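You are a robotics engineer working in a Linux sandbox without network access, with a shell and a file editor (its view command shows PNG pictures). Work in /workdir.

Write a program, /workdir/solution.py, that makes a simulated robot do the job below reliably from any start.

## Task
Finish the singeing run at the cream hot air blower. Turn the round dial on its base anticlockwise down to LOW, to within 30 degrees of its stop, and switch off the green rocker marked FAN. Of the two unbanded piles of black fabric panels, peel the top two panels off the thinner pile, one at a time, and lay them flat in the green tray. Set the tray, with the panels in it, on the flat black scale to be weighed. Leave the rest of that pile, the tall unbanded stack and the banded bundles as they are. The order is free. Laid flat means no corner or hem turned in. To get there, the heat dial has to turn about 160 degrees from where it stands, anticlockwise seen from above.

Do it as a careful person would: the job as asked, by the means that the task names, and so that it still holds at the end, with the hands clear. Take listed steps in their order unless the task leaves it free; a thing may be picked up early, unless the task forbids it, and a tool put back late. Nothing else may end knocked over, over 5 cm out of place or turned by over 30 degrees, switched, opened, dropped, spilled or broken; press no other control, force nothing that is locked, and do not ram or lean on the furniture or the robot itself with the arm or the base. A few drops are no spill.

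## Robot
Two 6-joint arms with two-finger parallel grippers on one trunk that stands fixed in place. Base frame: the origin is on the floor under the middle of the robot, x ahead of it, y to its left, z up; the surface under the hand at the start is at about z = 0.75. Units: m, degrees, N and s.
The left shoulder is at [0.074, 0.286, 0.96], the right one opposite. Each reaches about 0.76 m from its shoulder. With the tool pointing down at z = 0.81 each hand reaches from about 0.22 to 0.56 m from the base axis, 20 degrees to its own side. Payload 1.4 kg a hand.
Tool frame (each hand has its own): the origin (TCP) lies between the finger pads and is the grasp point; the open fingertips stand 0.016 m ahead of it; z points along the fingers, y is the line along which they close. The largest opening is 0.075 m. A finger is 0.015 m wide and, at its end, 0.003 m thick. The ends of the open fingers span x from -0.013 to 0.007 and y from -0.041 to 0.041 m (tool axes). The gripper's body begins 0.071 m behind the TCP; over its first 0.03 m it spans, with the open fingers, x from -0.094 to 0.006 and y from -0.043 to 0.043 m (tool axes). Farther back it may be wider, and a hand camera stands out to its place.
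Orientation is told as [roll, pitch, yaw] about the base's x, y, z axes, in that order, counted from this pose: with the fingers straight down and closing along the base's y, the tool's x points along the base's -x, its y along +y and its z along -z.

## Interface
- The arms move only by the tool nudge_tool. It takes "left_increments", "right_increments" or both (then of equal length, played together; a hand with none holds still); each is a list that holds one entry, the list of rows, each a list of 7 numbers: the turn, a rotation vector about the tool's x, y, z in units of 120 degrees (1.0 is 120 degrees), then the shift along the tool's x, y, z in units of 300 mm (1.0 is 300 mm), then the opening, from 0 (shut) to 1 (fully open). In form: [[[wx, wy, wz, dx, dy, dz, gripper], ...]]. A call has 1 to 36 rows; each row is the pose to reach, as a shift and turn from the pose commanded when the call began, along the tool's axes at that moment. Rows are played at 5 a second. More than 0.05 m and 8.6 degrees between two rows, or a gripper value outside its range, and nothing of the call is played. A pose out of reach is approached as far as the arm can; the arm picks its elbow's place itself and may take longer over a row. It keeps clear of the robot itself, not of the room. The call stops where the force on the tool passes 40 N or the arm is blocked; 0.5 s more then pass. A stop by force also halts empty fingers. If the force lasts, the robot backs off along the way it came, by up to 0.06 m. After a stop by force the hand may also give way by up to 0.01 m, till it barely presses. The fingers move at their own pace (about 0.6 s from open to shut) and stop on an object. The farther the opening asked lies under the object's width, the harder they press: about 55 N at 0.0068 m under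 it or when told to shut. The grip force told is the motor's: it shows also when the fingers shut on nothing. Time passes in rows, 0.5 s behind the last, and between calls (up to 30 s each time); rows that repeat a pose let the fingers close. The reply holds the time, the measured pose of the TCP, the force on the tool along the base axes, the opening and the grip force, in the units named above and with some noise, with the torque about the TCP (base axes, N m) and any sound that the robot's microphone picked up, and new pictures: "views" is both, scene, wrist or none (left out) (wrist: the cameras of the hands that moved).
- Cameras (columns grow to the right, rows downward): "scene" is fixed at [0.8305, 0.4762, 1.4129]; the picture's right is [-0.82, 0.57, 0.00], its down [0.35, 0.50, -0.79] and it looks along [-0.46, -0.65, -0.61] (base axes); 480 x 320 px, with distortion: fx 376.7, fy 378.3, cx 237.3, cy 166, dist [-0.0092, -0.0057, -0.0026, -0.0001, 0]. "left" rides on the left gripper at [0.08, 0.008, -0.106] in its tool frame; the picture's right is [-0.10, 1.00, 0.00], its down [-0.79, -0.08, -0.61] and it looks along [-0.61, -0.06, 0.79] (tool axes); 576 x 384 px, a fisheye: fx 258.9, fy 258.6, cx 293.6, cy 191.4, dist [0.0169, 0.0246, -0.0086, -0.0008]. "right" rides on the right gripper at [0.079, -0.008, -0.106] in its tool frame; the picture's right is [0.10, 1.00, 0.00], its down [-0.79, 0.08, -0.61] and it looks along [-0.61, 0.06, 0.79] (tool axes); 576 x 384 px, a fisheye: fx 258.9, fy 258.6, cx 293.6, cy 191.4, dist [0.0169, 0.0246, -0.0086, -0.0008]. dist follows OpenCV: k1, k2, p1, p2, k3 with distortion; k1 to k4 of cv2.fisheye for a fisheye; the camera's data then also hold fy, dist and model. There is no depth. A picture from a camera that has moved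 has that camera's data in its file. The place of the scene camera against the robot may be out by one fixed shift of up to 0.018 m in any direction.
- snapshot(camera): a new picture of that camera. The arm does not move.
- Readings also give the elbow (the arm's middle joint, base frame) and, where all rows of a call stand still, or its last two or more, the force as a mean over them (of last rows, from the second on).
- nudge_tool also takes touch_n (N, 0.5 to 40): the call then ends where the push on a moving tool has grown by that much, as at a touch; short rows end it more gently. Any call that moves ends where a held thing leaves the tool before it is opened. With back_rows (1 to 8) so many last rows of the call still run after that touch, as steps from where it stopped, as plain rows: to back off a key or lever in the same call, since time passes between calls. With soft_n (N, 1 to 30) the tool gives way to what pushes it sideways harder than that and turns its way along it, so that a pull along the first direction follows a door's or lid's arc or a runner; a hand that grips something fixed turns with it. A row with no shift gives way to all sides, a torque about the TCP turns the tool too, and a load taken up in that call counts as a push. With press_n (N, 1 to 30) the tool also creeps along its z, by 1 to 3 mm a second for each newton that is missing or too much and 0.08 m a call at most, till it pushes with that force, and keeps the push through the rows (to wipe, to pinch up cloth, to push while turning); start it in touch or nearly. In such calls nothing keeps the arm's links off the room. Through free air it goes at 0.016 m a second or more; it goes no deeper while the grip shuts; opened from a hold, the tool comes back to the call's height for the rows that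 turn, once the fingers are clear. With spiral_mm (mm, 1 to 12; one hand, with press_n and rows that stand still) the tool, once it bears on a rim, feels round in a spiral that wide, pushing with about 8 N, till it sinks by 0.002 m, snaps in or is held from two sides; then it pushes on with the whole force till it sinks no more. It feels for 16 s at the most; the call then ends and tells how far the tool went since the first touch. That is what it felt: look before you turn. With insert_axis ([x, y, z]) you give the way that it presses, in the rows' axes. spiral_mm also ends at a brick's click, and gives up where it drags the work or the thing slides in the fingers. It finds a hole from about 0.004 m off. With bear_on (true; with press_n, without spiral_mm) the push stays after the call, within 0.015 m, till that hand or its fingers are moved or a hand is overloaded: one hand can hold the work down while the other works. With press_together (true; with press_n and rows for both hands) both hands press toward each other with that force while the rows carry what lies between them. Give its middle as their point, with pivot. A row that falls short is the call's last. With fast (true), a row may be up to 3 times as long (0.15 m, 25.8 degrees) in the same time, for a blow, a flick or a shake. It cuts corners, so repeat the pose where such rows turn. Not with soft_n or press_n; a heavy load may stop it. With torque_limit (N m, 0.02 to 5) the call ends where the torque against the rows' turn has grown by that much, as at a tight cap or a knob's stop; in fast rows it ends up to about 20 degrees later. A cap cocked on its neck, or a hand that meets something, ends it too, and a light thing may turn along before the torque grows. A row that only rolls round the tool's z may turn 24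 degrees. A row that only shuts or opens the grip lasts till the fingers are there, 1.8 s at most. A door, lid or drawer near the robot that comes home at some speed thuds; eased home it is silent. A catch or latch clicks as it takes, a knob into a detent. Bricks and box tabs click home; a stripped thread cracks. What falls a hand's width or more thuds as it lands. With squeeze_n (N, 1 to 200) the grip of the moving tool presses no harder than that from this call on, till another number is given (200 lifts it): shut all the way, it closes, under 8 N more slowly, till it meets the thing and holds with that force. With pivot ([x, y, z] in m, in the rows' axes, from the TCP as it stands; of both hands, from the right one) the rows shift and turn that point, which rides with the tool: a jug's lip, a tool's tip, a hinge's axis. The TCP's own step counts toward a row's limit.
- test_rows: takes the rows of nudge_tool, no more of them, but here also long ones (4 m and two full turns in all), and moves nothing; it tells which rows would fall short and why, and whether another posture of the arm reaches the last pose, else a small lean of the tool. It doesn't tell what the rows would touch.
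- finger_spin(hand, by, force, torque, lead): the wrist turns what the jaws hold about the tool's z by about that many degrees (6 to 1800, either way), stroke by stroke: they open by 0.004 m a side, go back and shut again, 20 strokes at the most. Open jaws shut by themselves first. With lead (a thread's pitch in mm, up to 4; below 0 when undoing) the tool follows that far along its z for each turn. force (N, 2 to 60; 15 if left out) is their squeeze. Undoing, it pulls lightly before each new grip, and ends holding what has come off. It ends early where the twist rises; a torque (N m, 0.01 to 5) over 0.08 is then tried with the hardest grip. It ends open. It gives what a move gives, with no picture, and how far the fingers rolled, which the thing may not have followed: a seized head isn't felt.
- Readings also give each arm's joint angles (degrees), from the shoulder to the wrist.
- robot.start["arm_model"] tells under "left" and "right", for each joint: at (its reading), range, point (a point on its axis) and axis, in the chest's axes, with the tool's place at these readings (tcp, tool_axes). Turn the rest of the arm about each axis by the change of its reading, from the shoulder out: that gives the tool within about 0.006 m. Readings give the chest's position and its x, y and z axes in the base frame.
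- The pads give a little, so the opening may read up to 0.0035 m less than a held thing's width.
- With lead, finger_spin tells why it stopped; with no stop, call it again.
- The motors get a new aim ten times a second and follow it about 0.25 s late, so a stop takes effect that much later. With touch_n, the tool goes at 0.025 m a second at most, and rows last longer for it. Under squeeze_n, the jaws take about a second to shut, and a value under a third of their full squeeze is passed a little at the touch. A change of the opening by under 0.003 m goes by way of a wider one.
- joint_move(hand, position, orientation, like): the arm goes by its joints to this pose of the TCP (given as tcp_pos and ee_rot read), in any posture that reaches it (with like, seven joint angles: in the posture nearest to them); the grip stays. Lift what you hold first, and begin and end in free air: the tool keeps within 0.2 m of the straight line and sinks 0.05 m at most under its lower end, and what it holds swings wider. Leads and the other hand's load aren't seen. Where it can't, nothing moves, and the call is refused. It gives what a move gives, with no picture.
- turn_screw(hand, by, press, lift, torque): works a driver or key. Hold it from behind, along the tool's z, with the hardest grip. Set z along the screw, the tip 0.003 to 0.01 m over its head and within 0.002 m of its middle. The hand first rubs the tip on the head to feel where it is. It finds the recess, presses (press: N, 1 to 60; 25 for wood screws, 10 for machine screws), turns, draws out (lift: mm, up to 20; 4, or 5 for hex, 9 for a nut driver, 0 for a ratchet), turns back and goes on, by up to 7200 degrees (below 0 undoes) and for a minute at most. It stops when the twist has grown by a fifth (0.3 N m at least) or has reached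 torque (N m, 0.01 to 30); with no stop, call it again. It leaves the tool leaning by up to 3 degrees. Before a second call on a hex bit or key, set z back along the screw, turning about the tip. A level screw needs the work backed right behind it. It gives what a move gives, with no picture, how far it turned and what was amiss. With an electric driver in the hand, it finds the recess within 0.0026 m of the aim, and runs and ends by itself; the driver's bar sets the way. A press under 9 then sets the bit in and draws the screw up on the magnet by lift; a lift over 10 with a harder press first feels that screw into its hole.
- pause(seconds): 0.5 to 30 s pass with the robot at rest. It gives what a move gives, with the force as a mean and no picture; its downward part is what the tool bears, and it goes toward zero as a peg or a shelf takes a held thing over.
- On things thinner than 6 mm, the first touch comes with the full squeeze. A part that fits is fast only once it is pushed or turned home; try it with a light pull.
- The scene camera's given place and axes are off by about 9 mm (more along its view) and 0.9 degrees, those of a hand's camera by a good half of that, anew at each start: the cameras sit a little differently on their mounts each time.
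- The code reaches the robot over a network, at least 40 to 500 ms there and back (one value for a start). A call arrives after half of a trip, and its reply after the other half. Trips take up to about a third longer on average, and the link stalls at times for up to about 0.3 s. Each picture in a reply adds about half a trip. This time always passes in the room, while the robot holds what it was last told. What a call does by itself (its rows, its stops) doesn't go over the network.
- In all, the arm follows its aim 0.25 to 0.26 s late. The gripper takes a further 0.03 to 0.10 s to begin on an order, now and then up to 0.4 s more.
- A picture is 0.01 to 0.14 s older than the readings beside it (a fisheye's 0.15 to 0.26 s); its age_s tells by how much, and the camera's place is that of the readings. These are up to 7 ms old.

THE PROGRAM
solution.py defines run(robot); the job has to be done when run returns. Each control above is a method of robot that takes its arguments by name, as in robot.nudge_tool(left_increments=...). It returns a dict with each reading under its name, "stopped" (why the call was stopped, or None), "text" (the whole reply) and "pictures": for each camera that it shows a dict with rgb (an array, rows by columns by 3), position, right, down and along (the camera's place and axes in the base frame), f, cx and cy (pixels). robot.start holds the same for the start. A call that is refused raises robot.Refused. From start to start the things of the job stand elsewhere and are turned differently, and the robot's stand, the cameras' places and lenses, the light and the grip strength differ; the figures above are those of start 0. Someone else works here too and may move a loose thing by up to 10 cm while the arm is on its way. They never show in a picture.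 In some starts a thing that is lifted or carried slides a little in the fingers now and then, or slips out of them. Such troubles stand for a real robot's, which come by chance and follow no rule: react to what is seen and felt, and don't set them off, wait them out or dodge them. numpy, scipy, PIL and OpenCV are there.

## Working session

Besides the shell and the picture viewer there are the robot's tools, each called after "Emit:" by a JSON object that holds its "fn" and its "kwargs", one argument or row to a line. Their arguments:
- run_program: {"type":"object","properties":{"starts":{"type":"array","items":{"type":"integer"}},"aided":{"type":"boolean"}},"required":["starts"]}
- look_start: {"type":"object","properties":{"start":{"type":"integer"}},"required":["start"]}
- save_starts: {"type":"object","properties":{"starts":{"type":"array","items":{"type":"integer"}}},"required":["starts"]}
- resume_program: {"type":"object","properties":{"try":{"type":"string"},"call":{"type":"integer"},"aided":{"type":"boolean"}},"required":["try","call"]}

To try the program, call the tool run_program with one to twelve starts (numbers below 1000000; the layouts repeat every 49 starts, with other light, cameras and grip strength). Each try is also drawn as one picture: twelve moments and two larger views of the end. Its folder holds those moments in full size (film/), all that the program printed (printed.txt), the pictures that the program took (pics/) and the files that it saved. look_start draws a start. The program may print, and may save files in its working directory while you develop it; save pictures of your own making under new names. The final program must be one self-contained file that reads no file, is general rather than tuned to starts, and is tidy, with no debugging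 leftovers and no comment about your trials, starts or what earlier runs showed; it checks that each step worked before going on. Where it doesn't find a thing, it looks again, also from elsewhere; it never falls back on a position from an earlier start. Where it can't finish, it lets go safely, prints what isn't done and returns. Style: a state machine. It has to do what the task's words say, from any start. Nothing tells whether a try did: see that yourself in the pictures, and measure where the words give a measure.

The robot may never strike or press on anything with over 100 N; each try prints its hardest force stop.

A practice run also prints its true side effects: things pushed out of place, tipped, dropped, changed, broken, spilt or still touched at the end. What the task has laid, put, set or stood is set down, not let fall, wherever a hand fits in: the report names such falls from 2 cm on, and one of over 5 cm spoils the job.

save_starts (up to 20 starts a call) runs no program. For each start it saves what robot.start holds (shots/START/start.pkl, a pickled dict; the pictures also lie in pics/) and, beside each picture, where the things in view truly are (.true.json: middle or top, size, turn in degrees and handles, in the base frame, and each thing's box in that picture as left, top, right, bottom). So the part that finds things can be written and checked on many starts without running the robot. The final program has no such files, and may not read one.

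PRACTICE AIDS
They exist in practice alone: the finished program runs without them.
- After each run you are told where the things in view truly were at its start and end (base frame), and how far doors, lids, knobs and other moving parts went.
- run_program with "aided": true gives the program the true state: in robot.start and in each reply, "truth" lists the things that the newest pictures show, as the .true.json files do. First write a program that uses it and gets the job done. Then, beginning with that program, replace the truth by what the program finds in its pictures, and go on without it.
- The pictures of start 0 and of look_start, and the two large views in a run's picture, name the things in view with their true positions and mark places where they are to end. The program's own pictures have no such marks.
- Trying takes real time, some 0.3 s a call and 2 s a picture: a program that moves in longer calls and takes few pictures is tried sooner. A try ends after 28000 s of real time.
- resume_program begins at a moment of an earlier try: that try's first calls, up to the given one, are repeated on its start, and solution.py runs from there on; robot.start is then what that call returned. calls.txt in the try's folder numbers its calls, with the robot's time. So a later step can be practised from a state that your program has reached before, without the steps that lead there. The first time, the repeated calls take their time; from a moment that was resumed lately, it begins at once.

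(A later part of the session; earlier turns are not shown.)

Emit:
{"fn": "run_program", "kwargs": {
  "starts": [10,1,13],
  "aided": true
}}

```text
start 10: the program ran to its end; ended at 368 s after 206 calls; force stops 0; side effects: none; picture: runs/010_start10/film.png
truly, at the start (base frame, m): heat dial middle [0.568, -0.24, 0.797], turned to 60.0 degrees (shut -110.0, open 110.0); black quarter panel middle [0.599, 0.052, 0.767], its own corners [[0.519, 0.105, 0.767], [0.507, 0.022, 0.767], [0.678, 0.001, 0.767], [0.659, 0.066, 0.767]], 100% lying open; done tray top [0.379, -0.14, 0.754], turned 82.0 degrees; black quarter panel middle [0.602, 0.051, 0.765], its own corners [[0.518, 0.096, 0.765], [0.514, 0.012, 0.765], [0.687, 0.008, 0.765], [0.661, 0.071, 0.765]], 100% lying open; green tray middle [0.379, -0.14, 0.785], turned 82.0 degrees; kitchen scale pan top [0.388, 0.2, 0.768], turned -90.0 degrees; fan switch middle [0.662, -0.216, 0.788], turned to 12.0 degrees (shut -12.0, open 12.0); kitchen scale tare button middle [0.284, 0.145, 0.769], slid to -0.0 (shut 0.0, open 0.002); kitchen scale middle [0.37, 0.2, 0.759], turned -90.0 degrees; bag of panels middle [0.406, -0.779, 0.785]; black quarter panel middle [0.6, 0.05, 0.762], its own corners [[0.517, 0.098, 0.762], [0.51, 0.014, 0.762], [0.683, 0.004, 0.762], [0.659, 0.068, 0.762]], 100% lying open; black quarter panel middle [0.602, 0.05, 0.76], its own corners [[0.521, 0.101, 0.76], [0.511, 0.018, 0.76], [0.683, 0.001, 0.76], [0.662, 0.065, 0.76]], 100% lying open; black quarter panel middle [0.602, 0.051, 0.756], its own corners [[0.521, 0.101, 0.756], [0.511, 0.018, 0.756], [0.684, 0.002, 0.756], [0.662, 0.067, 0.756]], 100% lying open; black quarter panel middle [0.602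, 0.05, 0.755], its own corners [[0.52, 0.099, 0.754], [0.512, 0.016, 0.755], [0.684, 0.003, 0.754], [0.662, 0.067, 0.755]], 100% lying open; banded black bundle middle [0.6, 0.197, 0.788], turned -90.0 degrees; black quarter panel middle [0.6, 0.05, 0.751], its own corners [[0.519, 0.1, 0.751], [0.509, 0.017, 0.751], [0.682, 0.001, 0.751], [0.66, 0.065, 0.751]], 100% lying open
truly, at the end (base frame, m): heat dial middle [0.568, -0.24, 0.797], turned to 60.0 degrees (shut -110.0, open 110.0); black quarter panel middle [0.575, 0.085, 0.768], its own corners [[0.491, 0.128, 0.761], [0.49, 0.045, 0.764], [0.66, 0.043, 0.767], [0.632, 0.106, 0.766]], 100% lying open; done tray top [0.379, -0.14, 0.754], turned 82.0 degrees; black quarter panel middle [0.602, 0.057, 0.766], its own corners [[0.518, 0.096, 0.767], [0.516, 0.016, 0.765], [0.687, 0.017, 0.765], [0.659, 0.079, 0.765]], 100% lying open; green tray middle [0.379, -0.14, 0.785], turned 82.0 degrees; kitchen scale pan top [0.388, 0.2, 0.768], turned -90.0 degrees; fan switch middle [0.662, -0.216, 0.788], turned to 12.0 degrees (shut -12.0, open 12.0); plastic template middle [0.365, 0.658, 0.751], turned -90.0 degrees
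truly, parts that move: heat dial turns from -110 (shut) to 110 (open) degrees: 60 at the start, 60 to 60 on the way, 60 at the end; fan switch turns from -12 (shut) to 12 (open) degrees: 12 at the start, 12 to 12 on the way, 12 at the end; kitchen scale tare button slides from 0 (shut) to 2 (open) mm: -0 at the start, -0 to -0 on the way, -0 at the end; blower head turns from -12 (shut) to 20 (open) degrees: 0.1 at the start, 0.1 to 0.1 on the way, 0.1 at the end

start 1: the program ran to its end; ended at 302 s after 201 calls; force stops 0; side effects: none; picture: runs/010_start1/film.png
truly, at the start (base frame, m): heat dial middle [0.618, -0.24, 0.797], turned to 60.0 degrees (shut -110.0, open 110.0); black quarter panel middle [0.649, 0.052, 0.767], its own corners [[0.569, 0.105, 0.767], [0.557, 0.022, 0.767], [0.728, 0.001, 0.767], [0.709, 0.066, 0.767]], 100% lying open; done tray top [0.395, -0.081, 0.754], turned 62.0 degrees; black quarter panel middle [0.652, 0.051, 0.765], its own corners [[0.568, 0.096, 0.765], [0.564, 0.012, 0.765], [0.737, 0.008, 0.765], [0.711, 0.071, 0.765]], 100% lying open; green tray middle [0.395, -0.081, 0.785], turned 62.0 degrees; kitchen scale pan top [0.438, 0.2, 0.768], turned -90.0 degrees; fan switch middle [0.712, -0.216, 0.788], turned to 12.0 degrees (shut -12.0, open 12.0); kitchen scale tare button middle [0.334, 0.145, 0.769], slid to -0.0 (shut 0.0, open 0.002); kitchen scale middle [0.42, 0.2, 0.759], turned -90.0 degrees; bag of panels middle [0.456, -0.779, 0.785]; empty plastic bag middle [0.265, -0.7, 0.636], its own corners [[0.243, -0.638, 0.563], [0.244, -0.764, 0.563], [0.289, -0.766, 0.563], [0.294, -0.633, 0.564]], 24% lying open
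truly, at the end (base frame, m): heat dial middle [0.618, -0.24, 0.797], turned to 60.0 degrees (shut -110.0, open 110.0); black quarter panel middle [0.545, 0.061, 0.759], its own corners [[0.514, 0.148, 0.751], [0.455, 0.09, 0.751], [0.579, -0.018, 0.759], [0.599, 0.038, 0.774]], 100% lying open; done tray top [0.395, -0.081, 0.754], turned 62.0 degrees; black quarter panel middle [0.631, 0.039, 0.764], its own corners [[0.569, 0.11, 0.758], [0.541, 0.033, 0.751], [0.695, -0.029, 0.763], [0.692, 0.038, 0.766]], 100% lying open; green tray middle [0.395, -0.081, 0.785], turned 62.0 degrees; kitchen scale pan top [0.438, 0.2, 0.768], turned -90.0 degrees; fan switch middle [0.712, -0.216, 0.788], turned to 12.0 degrees (shut -12.0, open 12.0)
truly, parts that move: heat dial turns from -110 (shut) to 110 (open) degrees: 60 at the start, 60 to 60 on the way, 60 at the end; fan switch turns from -12 (shut) to 12 (open) degrees: 12 at the start, 12 to 12 on the way, 12 at the end; kitchen scale tare button slides from 0 (shut) to 2 (open) mm: -0 at the start, -0 to -0 on the way, -0 at the end; blower head turns from -12 (shut) to 20 (open) degrees: 0.1 at the start, 0.1 to 0.1 on the way, 0.1 at the end

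start 13: the program ran to its end; ended at 312 s after 198 calls; force stops 0; side effects: none; picture: runs/010_start13/film.png
truly, at the start (base frame, m): heat dial middle [0.568, -0.19, 0.797], turned to 60.0 degrees (shut -110.0, open 110.0); black quarter panel middle [0.599, 0.102, 0.767], its own corners [[0.519, 0.155, 0.767], [0.507, 0.072, 0.767], [0.678, 0.051, 0.767], [0.659, 0.116, 0.767]], 100% lying open; done tray top [0.363, -0.014, 0.754], turned -177.0 degrees; black quarter panel middle [0.602, 0.101, 0.765], its own corners [[0.518, 0.146, 0.765], [0.514, 0.062, 0.765], [0.687, 0.058, 0.765], [0.661, 0.121, 0.765]], 100% lying open; green tray middle [0.363, -0.014, 0.785], turned -177.0 degrees; kitchen scale pan top [0.388, 0.25, 0.768], turned -90.0 degrees; fan switch middle [0.662, -0.166, 0.788], turned to 12.0 degrees (shut -12.0, open 12.0); kitchen scale tare button middle [0.284, 0.195, 0.769], slid to -0.0 (shut 0.0, open 0.002); kitchen scale middle [0.37, 0.25, 0.759], turned -90.0 degrees; bag of panels middle [0.406, -0.729, 0.785]; rubber band middle [0.512, -0.657, 0.751]; empty plastic bag middle [0.215, -0.65, 0.636], its own corners [[0.193, -0.588, 0.563], [0.194, -0.714, 0.563], [0.239, -0.716, 0.563], [0.244, -0.583, 0.564]], 24% lying open; black quarter panel middle [0.6, 0.1, 0.762], its own corners [[0.517, 0.148, 0.762], [0.51, 0.064, 0.762], [0.683, 0.054, 0.762], [0.659, 0.118, 0.762]], 100% lying open; black quarter panel middle [0.6, 0.1, 0.758], its own corners [[0.518, 0.149, 0.758], [0.51, 0.065, 0.758], [0.683, 0.053, 0.758], [0.66, 0.118, 0.758]], 100% lying open; black quarter panel middle [0.602, 0.1, 0.76], its own corners [[0.521, 0.151, 0.76], [0.511, 0.068, 0.76], [0.683, 0.051, 0.76], [0.662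, 0.115, 0.76]], 100% lying open; black quarter panel middle [0.602, 0.101, 0.756], its own corners [[0.521, 0.151, 0.756], [0.511, 0.068, 0.756], [0.684, 0.052, 0.756], [0.662, 0.117, 0.756]], 100% lying open
truly, at the end (base frame, m): heat dial middle [0.568, -0.19, 0.797], turned to 60.0 degrees (shut -110.0, open 110.0); black quarter panel middle [0.582, 0.093, 0.771], its own corners [[0.492, 0.067, 0.77], [0.547, 0.01, 0.762], [0.672, 0.119, 0.767], [0.61, 0.147, 0.766]], 100% lying open; done tray top [0.363, -0.014, 0.754], turned -177.0 degrees; black quarter panel middle [0.598, 0.087, 0.766], its own corners [[0.505, 0.075, 0.766], [0.55, 0.006, 0.757], [0.691, 0.103, 0.765], [0.632, 0.137, 0.765]], 100% lying open; green tray middle [0.363, -0.014, 0.785], turned -177.0 degrees; kitchen scale pan top [0.388, 0.25, 0.768], turned -90.0 degrees; fan switch middle [0.662, -0.166, 0.788], turned to 12.0 degrees (shut -12.0, open 12.0); plastic template middle [0.365, 0.708, 0.751], turned -90.0 degrees
truly, parts that move: heat dial turns from -110 (shut) to 110 (open) degrees: 60 at the start, 60 to 60 on the way, 60 at the end; fan switch turns from -12 (shut) to 12 (open) degrees: 12 at the start, 12 to 12 on the way, 12 at the end; kitchen scale tare button slides from 0 (shut) to 2 (open) mm: -0 at the start, -0 to -0 on the way, -0 at the end; blower head turns from -12 (shut) to 20 (open) degrees: 0.1 at the start, 0.1 to 0.1 on the way, 0.1 at the end
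```

```bash
cd /workdir/runs; for d in 010_*; do cat $d/out.txt; echo; done | sed 's/0\.0/.0/g; s/  */ /g; s/\. / /g; s/\.\]/]/g; s/0\.7/7/g'
```

```text
direct u.06 gap.06 d.022 l36 | [ 6 -3 0] F3.1 [11 -4 2] 1.6s (.0024, 58.8) z786 | .0024 59.5 0.829 765 OK
sq6 u.04 gap.05 d.035 l30 | [ 9 -3 -1] F7.2 [17 -7 -0] 4.6s (.0036, 9.9) z778 | .0033 10.1 0.826 765 OK
grad u.06 gap.06 d.012 l32 | [ 5 -2 5] F1.6 [ 6 -3 2] 8.3s (.0, 45.4) z771 | .0 45.7 773 765 
sq30 u.06 gap.05 d.022 l32 | [ 6 -2 0] F5.4 [ 9 -6 -1] 5.7s (.0001, 1.0) z77 | .0001 0.1 772 766 
direct u.08 gap.05 d.035 l32 | [11 -4 -1] F7.5 [15 -7 -1] 5.8s (.001, 1.4) z772 | .0006 .0 77 765 
sq6 u.04 gap.06 d.035 l22 | [ 4 -1 -12] F3.3 [ 8 2 -14] 4.5s (.0067, 5.3) z0.805 | .0052 10.2 0.869 0.855 OK
grad u.06 gap.06 d.012 l34 | [ 3 -2 1] F2.9 [ 7 -3 1] 9.4s (.0, 22.5) z774 | .0 21.6 773 771 
sq30 u.06 gap.06 d.022 l34 | [ 6 -2 -0] F4.5 [10 -5 0] 3.4s (.0001, 45.2) z776 | .0001 46.2 774 77 
direct u.08 gap.05 d.012 l40 | [ 4 -2 0] F1.5 [ 6 -3 1] 1.5s (.0, 42.3) z775 | .0 41.9 774 769 
sq6 u.06 gap.06 d.035 l36 | [ 7 -4 -1] F5.0 [13 -5 -1] 4.8s (.0, 44.7) z773 | .0 44.8 767 769 
grad u.04 gap.06 d.012 l30 | [ 3 -2 0] F3.3 [ 6 -4 1] 4.0s (.0, 45.5) z767 | .0 45.3 767 769 
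sq30 u.06 gap.06 d.035 l34 | [12 -4 -3] F8.2 [23 -9 -2] 3.1s (.0097, 26.4) z787 | .0078 26.2 0.813 0.803 OK
direct u.04 gap.05 d.022 l30 | [ 4 -2 -0] F4.7 [ 8 -5 -0] 5.8s (.001, 0.6) z767 | .0001 45.2 769 777 
sq6 u.08 gap.06 d.012 l38 | [ 6 -2 -2] F4.8 [13 1 -1] 4.0s (.0152, 3.7) z782 | .0118 10.5 0.821 0.824 OK
grad u.04 gap.06 d.035 l30 | [ 8 -3 -2] F5.5 [16 -4 -3] 4.5s (.0105, 58.3) z782 | .0101 57.8 0.83 0.833 OK
sq30 u.04 gap.05 d.035 l28 | [ 2 1 -4] F11.2 [15 -8 -3] 3.0s (.0083, 31.2) z778 | .0041 30.8 0.808 0.824 OK

direct u.08 gap.06 d.022 l30 | [ 7 -2 -1] F6.1 [15 -5 -1] 6.0s (.0004, 0.9) z767 | .0003 .0 767 765 
sq6 u.04 gap.05 d.012 l20 | [ 1 -1 1] F5.7 [ 5 -5 -1] 6.0s (.0001, 1.1) z768 | .0001 .0 767 765 
grad u.06 gap.06 d.022 l24 | [ 6 -3 -0] F3.6 [12 -5 0] 5.4s (.0, 43.6) z768 | .0 43.5 767 765 
sq30 u.04 gap.06 d.012 l18 | [ 3 -3 -1] F3.8 [ 5 -5 -0] 3.7s (.0, 42.8) z768 | .0 42.8 767 766 
direct u.08 gap.06 d.035 l26 | [ 6 -0 -2] F10.1 [17 -5 -2] 6.0s (.0035, 1.0) z781 | .0034 10.2 0.819 765 OK
sq6 u.08 gap.06 d.035 l26 | [ 7 -3 -2] F5.8 [14 0 -1] 4.6s (.0149, 3.6) z786 | .0139 8.0 0.843 765 OK
grad u.08 gap.06 d.022 l24 | [ 4 -1 -2] F6.2 [12 -2 0] 8.9s (.0084, 13.3) z792 | .003 53.5 0.826 766 OK
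sq30 u.08 gap.05 d.035 l24 | [ 6 -2 -2] F8.5 [13 -6 -2] 4.0s (.0033, 29.9) z783 | .0033 28.2 0.819 766 OK
direct u.08 gap.06 d.012 l24 | [ 4 -1 -0] F2.2 [ 7 -2 1] 6.1s (.0035, 13.9) z785 | .0034 13.3 0.822 765 OK
sq6 u.06 gap.05 d.012 l20 | [ 4 -3 5] F1.3 [ 2 -4 2] 6.0s (.0, 3.2) z773 | .0 2.6 774 766 
grad u.08 gap.06 d.022 l24 | [ 5 -1 -1] F3.6 [10 -6 1] 8.8s (.0035, 6.6) z787 | .0036 5.9 0.824 766 OK
sq30 u.04 gap.05 d.012 l16 | [ 4 -2 6] F3.0 [ 2 -3 1] 3.0s (.0, 31.0) z774 | .0 31.1 775 766 
direct u.08 gap.06 d.012 l24 | [ 4 -2 -0] F3.1 [ 8 -2 1] 6.0s (.0039, 12.6) z785 | .0034 10.1 0.821 766 OK
sq6 u.08 gap.05 d.012 l24 | [ 2 -2 -0] F3.5 [ 6 -2 -0] 4.4s (.0032, 25.9) z784 | .0028 25.3 0.82 766 OK
grad u.06 gap.06 d.012 l20 | [ 3 -2 4] F1.9 [ 3 -4 1] 8.8s (.0, 47) z773 | .0 41.2 774 766 
sq30 u.06 gap.06 d.035 l18 | [ 1 -1 -3] F12.9 [ 11 -11 -3] 3.5s (.009, 32.3) z788 | .0084 26.2 0.818 0.806 OK

direct u.08 gap.06 d.022 l26 | [ 8 -2 -1] F5.8 [15 -3 -1] 5.9s (.0032, 20.4) z78 | .0031 20.4 0.815 765 OK
sq6 u.06 gap.05 d.012 l22 | [ 3 -1 5] F2.0 [ 3 -1 1] 4.6s (.0033, 8.4) z781 | .0033 7.9 0.823 765 OK
grad u.04 gap.06 d.035 l18 | [ 5 -2 -4] F9.0 [14 1 -2] 3.8s (.0095, 49.8) z0.803 | .009 49.0 0.843 0.832 OK
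sq30 u.08 gap.06 d.035 l26 | [ 5 -1 -2] F8.9 [17 -6 -1] 3.1s (.0055, 32.5) z786 | .0053 31.7 0.827 0.821 OK
direct u.04 gap.06 d.012 l16 | [ 3 -1 -1] F2.7 [ 7 -1 0] 5.9s (.0034, 22.1) z794 | .0034 22.1 0.832 772 OK
sq6 u.08 gap.06 d.022 l24 | [ 3 -1 -1] F6.6 [ 9 1 -1] 4.2s (.0124, 4.3) z785 | .0056 6.9 0.818 0.806 OK
grad u.06 gap.05 d.022 l20 | [ 6 -2 -1] F3.9 [ 8 0 -2] 3.1s (.0029, 49.9) z783 | .0029 49.7 0.825 771 OK
sq30 u.08 gap.05 d.022 l24 | [ 4 -3 -1] F7.2 [ 8 -2 -1] 3.2s (.0046, 37) z782 | .0045 31.1 0.822 0.808 OK
direct u.04 gap.06 d.035 l18 | [ 3 -1 -2] F8.3 [12 -3 -2] 5.9s (.0032, 9.2) z785 | .003 7.7 0.825 773 OK
sq6 u.06 gap.05 d.012 l22 | [ 5 -2 0] F2.8 [ 6 2 -1] 4.6s (.0033, 8.6) z782 | .0033 8.0 0.82 773 OK
grad u.04 gap.05 d.012 l20 | [ 2 -1 -1] F5.0 [ 5 -2 -1] 4.4s (.0025, 49.4) z782 | .0025 49.3 0.813 773 OK
sq30 u.04 gap.05 d.035 l22 | [ 3 -2 -2] F10.1 [ 7 1 -4] 3.4s (.0028, 30.2) z781 | .0028 37 0.817 773 OK
direct u.08 gap.06 d.035 l30 | [ 5 -1 -2] F17 [17 0 -3] 2.1s (.0027, 49.9) z793 | .0027 50.3 0.822 772 OK
sq6 u.04 gap.06 d.022 l28 | [ 2 -1 -4] F5.6 [ 3 1 -5] 2.7s (.0288, 4.1) z784 | .003 36.7 0.834 771 OK
grad u.08 gap.06 d.012 l36 | [ 4 -1 1] F3.6 [6 3 1] 9.1s (.0035, 50.2) z0.803 | .0034 50.6 0.834 771 OK
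sq30 u.06 gap.06 d.012 l36 | [ 1 -2 -1] F3.7 [ 0 2 -0] 3.8s (.0051, 31.3) z796 | .005 31.2 0.83 0.81 OK
```

```bash
cd /workdir/dev; ls -la; cat p1_geometry.py p2_camera.py
```

```text
total 2888
drwxr-xr-x 2 agent agent   4096 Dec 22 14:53 .
drwxr-xr-x 8 agent agent   4096 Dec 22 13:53 ..
-rw-r--r-- 1 agent agent   4524 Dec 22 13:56 base.py
-rw-r--r-- 1 agent agent  10043 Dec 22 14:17 cal_005_start0.pkl
-rw-r--r-- 1 agent agent  10043 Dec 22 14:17 cal_005_start1.pkl
-rw-r--r-- 1 agent agent  10043 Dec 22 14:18 cal_005_start22.pkl
-rw-r--r-- 1 agent agent   1541 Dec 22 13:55 cam.py
-rw-r--r-- 1 agent agent  42776 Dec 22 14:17 cloud_005_start0.npy
-rw-r--r-- 1 agent agent  52376 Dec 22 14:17 cloud_005_start1.npy
-rw-r--r-- 1 agent agent  65120 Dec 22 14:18 cloud_005_start22.npy
-rw-r--r-- 1 agent agent   1871 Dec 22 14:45 devtail.py
-rw-r--r-- 1 agent agent   1135 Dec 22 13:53 ex1.py
-rw-r--r-- 1 agent agent    884 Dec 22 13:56 ex2.py
-rw-r--r-- 1 agent agent    531 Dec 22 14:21 ex3.py
-rw-r--r-- 1 agent agent   2493 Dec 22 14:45 ex4.py
-rw-r--r-- 1 agent agent   2514 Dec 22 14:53 ex5.py
-rw-r--r-- 1 agent agent   2453 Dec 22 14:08 fitm.py
-rw-r--r-- 1 agent agent    850 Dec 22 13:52 kin.py
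-rw-r--r-- 1 agent agent   1791 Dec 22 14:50 lib.py
-rw-r--r-- 1 agent agent    636 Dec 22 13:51 mont.py
-rw-r--r-- 1 agent agent   5570 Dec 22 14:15 p1_geometry.py
-rw-r--r-- 1 agent agent  10661 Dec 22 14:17 p2_camera.py
-rw-r--r-- 1 agent agent   5266 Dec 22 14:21 p3_rig.py
-rw-r--r-- 1 agent agent   4665 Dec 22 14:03 sfm.py
-rw-r--r-- 1 agent agent 846760 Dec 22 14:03 sfm_005_start0.pkl
-rw-r--r-- 1 agent agent 854992 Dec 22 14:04 sfm_005_start1.pkl
-rw-r--r-- 1 agent agent 919984 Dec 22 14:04 sfm_005_start22.pkl
-rw-r--r-- 1 agent agent    423 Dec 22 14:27 show.py
-rw-r--r-- 1 agent agent    660 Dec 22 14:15 t1.py
-rw-r--r-- 1 agent agent    806 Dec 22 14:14 t2.py
-rw-r--r-- 1 agent agent    778 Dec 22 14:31 t3.py
-rw-r--r-- 1 agent agent    738 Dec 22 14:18 t4.py
-rw-r--r-- 1 agent agent   1234 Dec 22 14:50 t5.py
-rw-r--r-- 1 agent agent    883 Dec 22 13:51 tab.py
-rw-r--r-- 1 agent agent    672 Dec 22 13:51 tab2.py
import itertools

import cv2
import numpy as np
from scipy import ndimage, sparse
from scipy.optimize import least_squares, minimize
from scipy.sparse.csgraph import connected_components
from scipy.spatial.transform import Rotation

# ----------------------------------------------------------------------------
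# Poses and the arms' kinematics (metres and degrees)
# ----------------------------------------------------------------------------

SIDES = ("left", "right")
UP = np.array([0.0, 0.0, 1.0])
FINGERS_DOWN = np.diag([-1.0, 1.0, -1.0])
SHOULDER = {"left": np.array([0.06, 0.3, 0.96]), "right": np.array([0.06, -0.3, 0.96])}
SHOULDER_LINK, UPPER_ARM, FOREARM, WRIST_LINK = 0.02, 0.264, 0.25224, 0.074
FOREARM_CRANK = np.radians(13.76)
WRIST_TO_TCP = np.array([0.044, 0.0, 0.1663])
FULL_GAP = 0.075
TIP = 0.016


def spin(axis, degrees):
    """Rotation matrix about named base axes."""
    return Rotation.from_euler(axis, degrees, degrees=True).as_matrix()


def from_rotvec(vector):
    return cv2.Rodrigues(np.asarray(vector, float))[0]


def rotvec(matrix):
    return Rotation.from_matrix(matrix[:3, :3]).as_rotvec()


def pose(rotation=np.eye(3), position=(0, 0, 0)):
    out = np.eye(4)
    out[:3, :3], out[:3, 3] = rotation, position
    return out


def inverse(frame):
    return pose(frame[:3, :3].T, -frame[:3, :3].T @ frame[:3, 3])


def carry(frame, points):
    """Points given in a frame, told in that frame's parent."""
    return np.asarray(points, float) @ frame[:3, :3].T + frame[:3, 3]


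def shifted(frame, shift):
    return pose(frame[:3, :3], frame[:3, 3] + shift)


def level(x, y, z, yaw):
    """An upright frame."""
    return pose(from_rotvec(UP * np.radians(yaw)), (x, y, z))


def bearing(vector):
    return float(np.degrees(np.arctan2(vector[1], vector[0])))


def towards(degrees):
    return np.array([np.cos(np.radians(degrees)), np.sin(np.radians(degrees)), 0.0])


def wrap(degrees, period=360):
    return (degrees + period / 2) % period - period / 2


def attitude(heading, lean=0, roll=0):
    """Tool axes: the fingers lean from straight down towards the heading, then roll."""
    return (from_rotvec(UP * np.radians(heading)) @ from_rotvec([0, -np.radians(lean), 0])
            @ FINGERS_DOWN @ from_rotvec(UP * np.radians(roll)))


def between(a, b, share):
    turn = from_rotvec(rotvec(a[:3, :3].T @ b[:3, :3]) * share)
    return pose(a[:3, :3] @ turn, a[:3, 3] + share * (b[:3, 3] - a[:3, 3]))


def apart(a, b):
    """Distance and angle between two poses."""
    cosine = (np.sum(a[:3, :3] * b[:3, :3]) - 1) / 2
    return np.linalg.norm(a[:3, 3] - b[:3, 3]), np.degrees(np.arccos(np.clip(cosine, -1, 1)))


def joints_for(side, tool):
    """Joint angles (radians, in the right arm's signs) and the shoulder-to-wrist stretch."""
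    x, y, z = tool[:3, :3].T
    wrist = tool[:3, 3] - tool[:3, :3] @ WRIST_TO_TCP - SHOULDER[side]
    swing = np.arctan2(wrist[1], wrist[0])
    out = np.array([np.cos(swing), np.sin(swing), 0])
    dip = np.arctan2(-z[2], z @ out)
    hinge = np.sin(dip) * out + np.cos(dip) * UP
    far = wrist @ out - SHOULDER_LINK - WRIST_LINK * np.cos(dip)
    high = wrist[2] + WRIST_LINK * np.sin(dip)
    stretch = np.hypot(far, high)
    a, b = UPPER_ARM, FOREARM
    elbow = np.pi + FOREARM_CRANK - np.arccos(np.clip((a * a + b * b - stretch ** 2) / (2 * a * b), -1, 1))
    lift = np.arctan2(far, high) - np.arccos(np.clip((a * a + stretch ** 2 - b * b) / (2 * a * stretch), -1, 1))
    sideways = np.arccos(np.clip(z[1] * out[0] - z[0] * out[1], -1, 1))
    roll = np.arctan2(y @ hinge, -x @ hinge)
    return np.array([swing, lift, elbow, dip - lift - elbow + np.pi / 2, sideways, roll]), stretch


def arm_at(side, joints):
    """The tool's pose, and the places of shoulder, elbow, forearm's end and wrist."""
    swing, lift, elbow, bend, sideways, roll = joints
    out = np.array([np.cos(swing), np.sin(swing), 0])
    across = np.array([-out[1], out[0], 0])

    def pointing(from_up):
        return np.sin(from_up) * out + np.cos(from_up) * UP

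    last = lift + elbow + bend
    chain = SHOULDER[side] + np.cumsum([SHOULDER_LINK * out, UPPER_ARM * pointing(lift),
                                        FOREARM * pointing(lift + elbow - FOREARM_CRANK),
                                        WRIST_LINK * pointing(last)], axis=0)
    z = np.sin(sideways) * pointing(last) + np.cos(sideways) * across
    y = np.sin(sideways) * across - np.cos(sideways) * pointing(last)
    axes = np.column_stack([pointing(last + np.pi / 2), y, z]) @ from_rotvec(UP * roll)
    return pose(axes, chain[3] + axes @ WRIST_TO_TCP), chain


def sag(joints):
    """How far the joints give under the arm's own weight."""
    lift, elbow, bend = joints[1:4]
    arm_lever = UPPER_ARM * np.sin(lift) + FOREARM * np.sin(lift + elbow - FOREARM_CRANK)
    hand_lever = np.sin(lift + elbow + bend)
    return np.radians([0, arm_lever, 0, 0.4 * hand_lever + 0.2 * np.tanh(14 * hand_lever), 0, 0])


def true_pose(side, read, errors):
    """Where the tool is when the motors read this pose; errors: six joint offsets and a shift."""
    joints = joints_for(side, read)[0]
    moved = arm_at(side, joints + errors[:6] + sag(joints))[0]
    return shifted(moved @ inverse(arm_at(side, joints)[0]) @ read, errors[6:9])


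def read_pose(side, tool, errors):
    """The inverse of true_pose."""
    tool = shifted(tool, -errors[6:9])
    joints = joints_for(side, tool)[0]
    read = joints - errors[:6]
    return arm_at(side, read - sag(read - sag(read)))[0] @ inverse(arm_at(side, joints)[0]) @ tool


# ----------------------------------------------------------------------------
# Pictures, and calibration of the arms and hand cameras from the pictures
# ----------------------------------------------------------------------------

class View:
    """A picture with its camera."""

    def __init__(self, picture, side=None, read=None, errors=None):
        self.rgb = picture["rgb"]
        self.side, self.read = side, read
        self.fisheye = picture.get("model") == "fisheye"
        self.focal = np.array([picture["f"], picture.get("fy", picture["f"])])
        self.centre = np.array([picture["cx"], picture["cy"]])
        self.dist = np.array(picture.get("dist", np.zeros(5)), float)
        u, _, v = np.linalg.svd(np.column_stack([picture["right"], picture["down"], picture["along"]]))
        self.given = pose(u @ v, picture["position"])
        self.camera = self.given if side is None else self.placed(errors)
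        self.clear = self._clear_of_hand()
        self._features = None

    def placed(self, errors):
        """The camera's pose; errors: those of true_pose, then the turn and shift of the mount."""
        return (true_pose(self.side, self.read, errors) @ inverse(self.read) @ self.given
                @ pose(from_rotvec(errors[9:12]), errors[12:15]))

    def pixels(self, points, camera=None):
        camera = self.camera if camera is None else camera
        local = (np.asarray(points, float) - camera[:3, 3]) @ camera[:3, :3]
        k = self.dist
        radius = np.hypot(local[..., 0], local[..., 1]) + 1e-12
        angle = np.minimum(np.arctan2(radius, local[..., 2]), 1.5 if self.fisheye else 1.0)
        if self.fisheye:
            bent = angle * np.polyval([k[3], k[2], k[1], k[0], 1], angle ** 2)
        else:
            bent = np.tan(angle) * np.polyval([k[1], k[0], 1], np.tan(angle) ** 2)
        return local[..., :2] * (bent / radius)[..., None] * self.focal + self.centre

    def rays(self, pixels):
        """Unit vectors in the camera's own axes."""
        matrix = np.array([[self.focal[0], 0, self.centre[0]], [0, self.focal[1], self.centre[1]], [0, 0, 1]])
        straighten = cv2.fisheye.undistortPoints if self.fisheye else cv2.undistortPoints
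        flat = straighten(np.asarray(pixels, float).reshape(-1, 1, 2), matrix, self.dist).reshape(-1, 2)
        rays = np.column_stack([flat, np.ones(len(flat))])
        return rays / np.linalg.norm(rays, axis=1, keepdims=True)

    def at_height(self, pixels, z):
        """Where the pixels' rays meet a level plane."""
        rays = self.rays(pixels) @ self.camera[:3, :3].T
        return self.camera[:3, 3] + rays * (z - self.camera[2, 3]) / np.minimum(rays[:, 2:], -1e-3)

    def _clear_of_hand(self, gap=FULL_GAP):
        """Mask of the pixels that show the room rather than the hand or the lens's rim."""
        mask = np.ones(self.rgb.shape[:2], np.uint8)
        if self.side is None:
            return mask
        rows, columns = np.indices(mask.shape)
        mask[np.hypot(columns - self.centre[0], rows - self.centre[1]) > 1.1 * self.focal[0]] = 0
        parts = [[(x, sign * (gap / 2 + y), z) for x, z, wide in
                  ((0.013, 0.022, 0.01), (-0.015, 0.022, 0.01), (0.012, -0.06, 0.03), (-0.07, -0.06, 0.03))
                  for y in (-0.009, wide)] for sign in (-1, 1)]
        parts.append(list(itertools.product((-0.08, 0.01), (-0.06, 0, 0.06), (-0.06, -0.11))))
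        for part in parts:
            outline = self.pixels(carry(self.read, part), self.given).astype(np.int32)
            cv2.fillConvexPoly(mask, cv2.convexHull(outline), 0)
        return mask

    def features(self):
        """Rays and descriptors of the picture's corners and blobs."""
        if self._features is None:
            grey = np.uint8(16 * np.sqrt(cv2.cvtColor(self.rgb, cv2.COLOR_RGB2GRAY).astype(np.float32)))
            keys, words = cv2.SIFT_create(1800, contrastThreshold=0.014).detectAndCompute(grey, self.clear)
            if not keys:
                return np.zeros((0, 3)), np.zeros((0, 128), np.float32)
            self._features = (self.rays(np.array([key.pt for key in keys]) - 0.25),
                              np.sqrt(words / words.sum(axis=1, keepdims=True)))
        return self._features


def matches(one, other):
    """Indices of the features that two views share."""
    (rays_a, words_a), (rays_b, words_b) = one.features(), other.features()
    none = np.zeros((2, 0), int)
    if min(len(rays_a), len(rays_b)) < 20:
        return none
    alike = words_a @ words_b.T
    a, b = np.arange(len(alike)), alike.argmax(axis=1)
    best, mutual = alike[a, b], alike.argmax(axis=0)[b] == a
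    alike[a, b] = 0
    baseline = other.camera[:3, 3] - one.camera[:3, 3]
    off_plane = np.cross(rays_a @ one.camera[:3, :3].T, rays_b[b] @ other.camera[:3, :3].T) @ baseline
    good = (mutual & (1 - best < 0.6 * (1 - alike.max(axis=1)))
            & (np.abs(off_plane) < 0.15 * np.linalg.norm(baseline) + 0.003))
    a, b = a[good], b[good]
    if len(a) < 16:
        return none
    agree = cv2.findEssentialMat(rays_a[a, :2] / rays_a[a, 2:], rays_b[b, :2] / rays_b[b, 2:],
                                 np.eye(3), cv2.USAC_DEFAULT, 0.99, 0.005)[1]
    return none if agree is None or agree.sum() < 13 else np.array([a, b])[:, agree[:, 0] > 0]


def feature_tracks(views):
    """For every sighting of a point seen three times or more: its view, its point and its ray."""
    counts = [len(view.features()[0]) for view in views]
    first = np.concatenate([[0], np.cumsum(counts)])
    links = np.hstack([matches(views[i], views[j]) + first[[i, j], None]
                       for i, j in itertools.combinations(range(len(views)), 2)])
    graph = sparse.coo_matrix((np.ones(links.shape[1]), tuple(links)), shape=(first[-1], first[-1]))
    point = connected_components(graph, directed=False)[1]
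    owner = np.repeat(np.arange(len(views)), counts)
    sightings = np.zeros((point.max() + 1, len(views)), int)
    np.add.at(sightings, (point, owner), 1)
    keep = ((sightings.sum(axis=1) >= 3) & (sightings.max(axis=1) == 1))[point]
    rays = np.vstack([view.features()[0] for view in views])
    return owner[keep], np.unique(point[keep], return_inverse=True)[1], rays[keep]


def summed(index, values, size):
    out = np.zeros((size,) + values.shape[1:])
    np.add.at(out, index, values)
    return out


def calibrate(views, errors):
    """Bundle adjustment of joint offsets, camera mounts and each view's joint play.

    Updates the arms' errors and the views' cameras. Returns how many sightings of each
    side agree with the result, and the points that were well located.
    """
    owner, point, seen = feature_tracks(views)
    if len(owner) < 100:
        return dict.fromkeys(SIDES, 0), np.zeros((0, 3))
    n, m = len(views), point.max() + 1
    spread = np.concatenate([np.radians([0.5, 0.5, 0.5, 2.5, 2, 2]), [0.004] * 3,
                             np.radians([0.4] * 3), [0.003, 0.003, 0.006]] * 2
                            + [np.radians([0.12, 0.05, 0.05, 0.12, 0.15, 0.12])] * n)
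    used = [np.r_[15 * SIDES.index(view.side) + np.arange(15), 30 + 6 * k + np.arange(6)]
            for k, view in enumerate(views)]
    unknowns, weight = np.zeros(len(spread)), np.ones(len(owner))

    def centred(side, own):
        """The readings are about right in the middle of the reach, whatever the joints' offsets."""
        middle = pose(FINGERS_DOWN, SHOULDER[side] * [1, 0.7, 1] + [0.32, 0, -0.15])
        drift = true_pose(side, middle, np.r_[own[:6], 0, 0, 0])[:3, 3] - middle[:3, 3]
        return np.r_[own[:6], own[6:9] - drift, own[9:15]]

    def place(view, own):
        return view.placed(centred(view.side, own) + np.r_[own[15:], np.zeros(9)])

    for tolerance in (0.05, 0.03, 0.02, 0.01, 0.006, 0.004, 0.003, 0.002, 0.002, 0.002, 0.002):
        cameras = np.array([place(view, unknowns[own]) for view, own in zip(views, used)])
        slopes = np.zeros((n, 6, len(unknowns)))
        for k, (view, own) in enumerate(zip(views, used)):
            for column, nudge in zip(own, 1e-6 * np.eye(21)):
                moved = inverse(cameras[k]) @ place(view, unknowns[own] + nudge)
                slopes[k, :, column] = 1e6 * moved[[2, 0, 1, 0, 1, 2], [1, 2, 0, 3, 3, 3]]
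        slopes = slopes.reshape(6 * n, -1)
        axes, origin = cameras[owner, :3, :3], cameras[owner, :3, 3]
        world = np.einsum("nij,nj->ni", axes, seen)
        sideways = np.eye(3) - world[:, :, None] * world[:, None]
        pull = weight
        for _ in range(3):
            normal = summed(point, sideways * pull[:, None, None], m) + 1e-9 * np.eye(3)
            right = summed(point, sideways @ origin[..., None] * pull[:, None, None], m)
            cloud = np.linalg.solve(normal, right)[..., 0]
            local = np.einsum("nji,nj->ni", axes, cloud[point] - origin)
            depth = np.linalg.norm(local, axis=1) + 1e-9
            unit = local / depth[:, None]
            error = np.linalg.norm(unit - seen, axis=1)
            weight = 1 / (1 + (error / tolerance) ** 2)
            pull = weight / np.maximum(depth, 0.1) ** 2
        trust = (np.sqrt(weight) * (depth > 0.1) * (error < 0.3) / (0.7 * tolerance))[:, None, None]
        bend = trust * (np.eye(3) - unit[:, :, None] * unit[:, None]) / depth[:, None, None]
        jacobian = np.concatenate([bend @ np.cross(np.eye(3), local[:, None]), -bend,
                                   bend @ axes.transpose(0, 2, 1), trust * (unit - seen)[..., None]], axis=2)
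        square = jacobian.transpose(0, 2, 1) @ jacobian
        by_view, by_point = summed(owner, square, n), summed(point, square, m)
        mixed = summed(point * n + owner, square[:, :6, 6:9], m * n).reshape(m, 6 * n, 3)
        reduced = mixed @ np.linalg.inv(by_point[:, 6:9, 6:9] + 1e-6 * np.eye(3))
        curve = sparse.block_diag(by_view[:, :6, :6]).toarray() - np.tensordot(reduced, mixed, ([0, 2], [0, 2]))
        slope = by_view[:, :6, 9].ravel() - np.einsum("mij,mj->i", reduced, by_point[:, 6:9, 9])
        unknowns -= np.linalg.solve(slopes.T @ curve @ slopes + np.diag(spread ** -2),
                                    slopes.T @ slope + unknowns / spread ** 2)
    for view, own in zip(views, used):
        view.camera = place(view, unknowns[own])
    for side, own in zip(SIDES, unknowns[:30].reshape(2, 15)):
        errors[side] = centred(side, own)
    sides = np.array([view.side for view in views])[owner]
    agree = error < 0.005
    sharp = (summed(point, agree, m) >= 3) & (np.linalg.eigvalsh(normal)[:, 0] > 0.06)
    return {side: int(np.sum(agree[sides == side])) for side in SIDES}, cloud[sharp]
```

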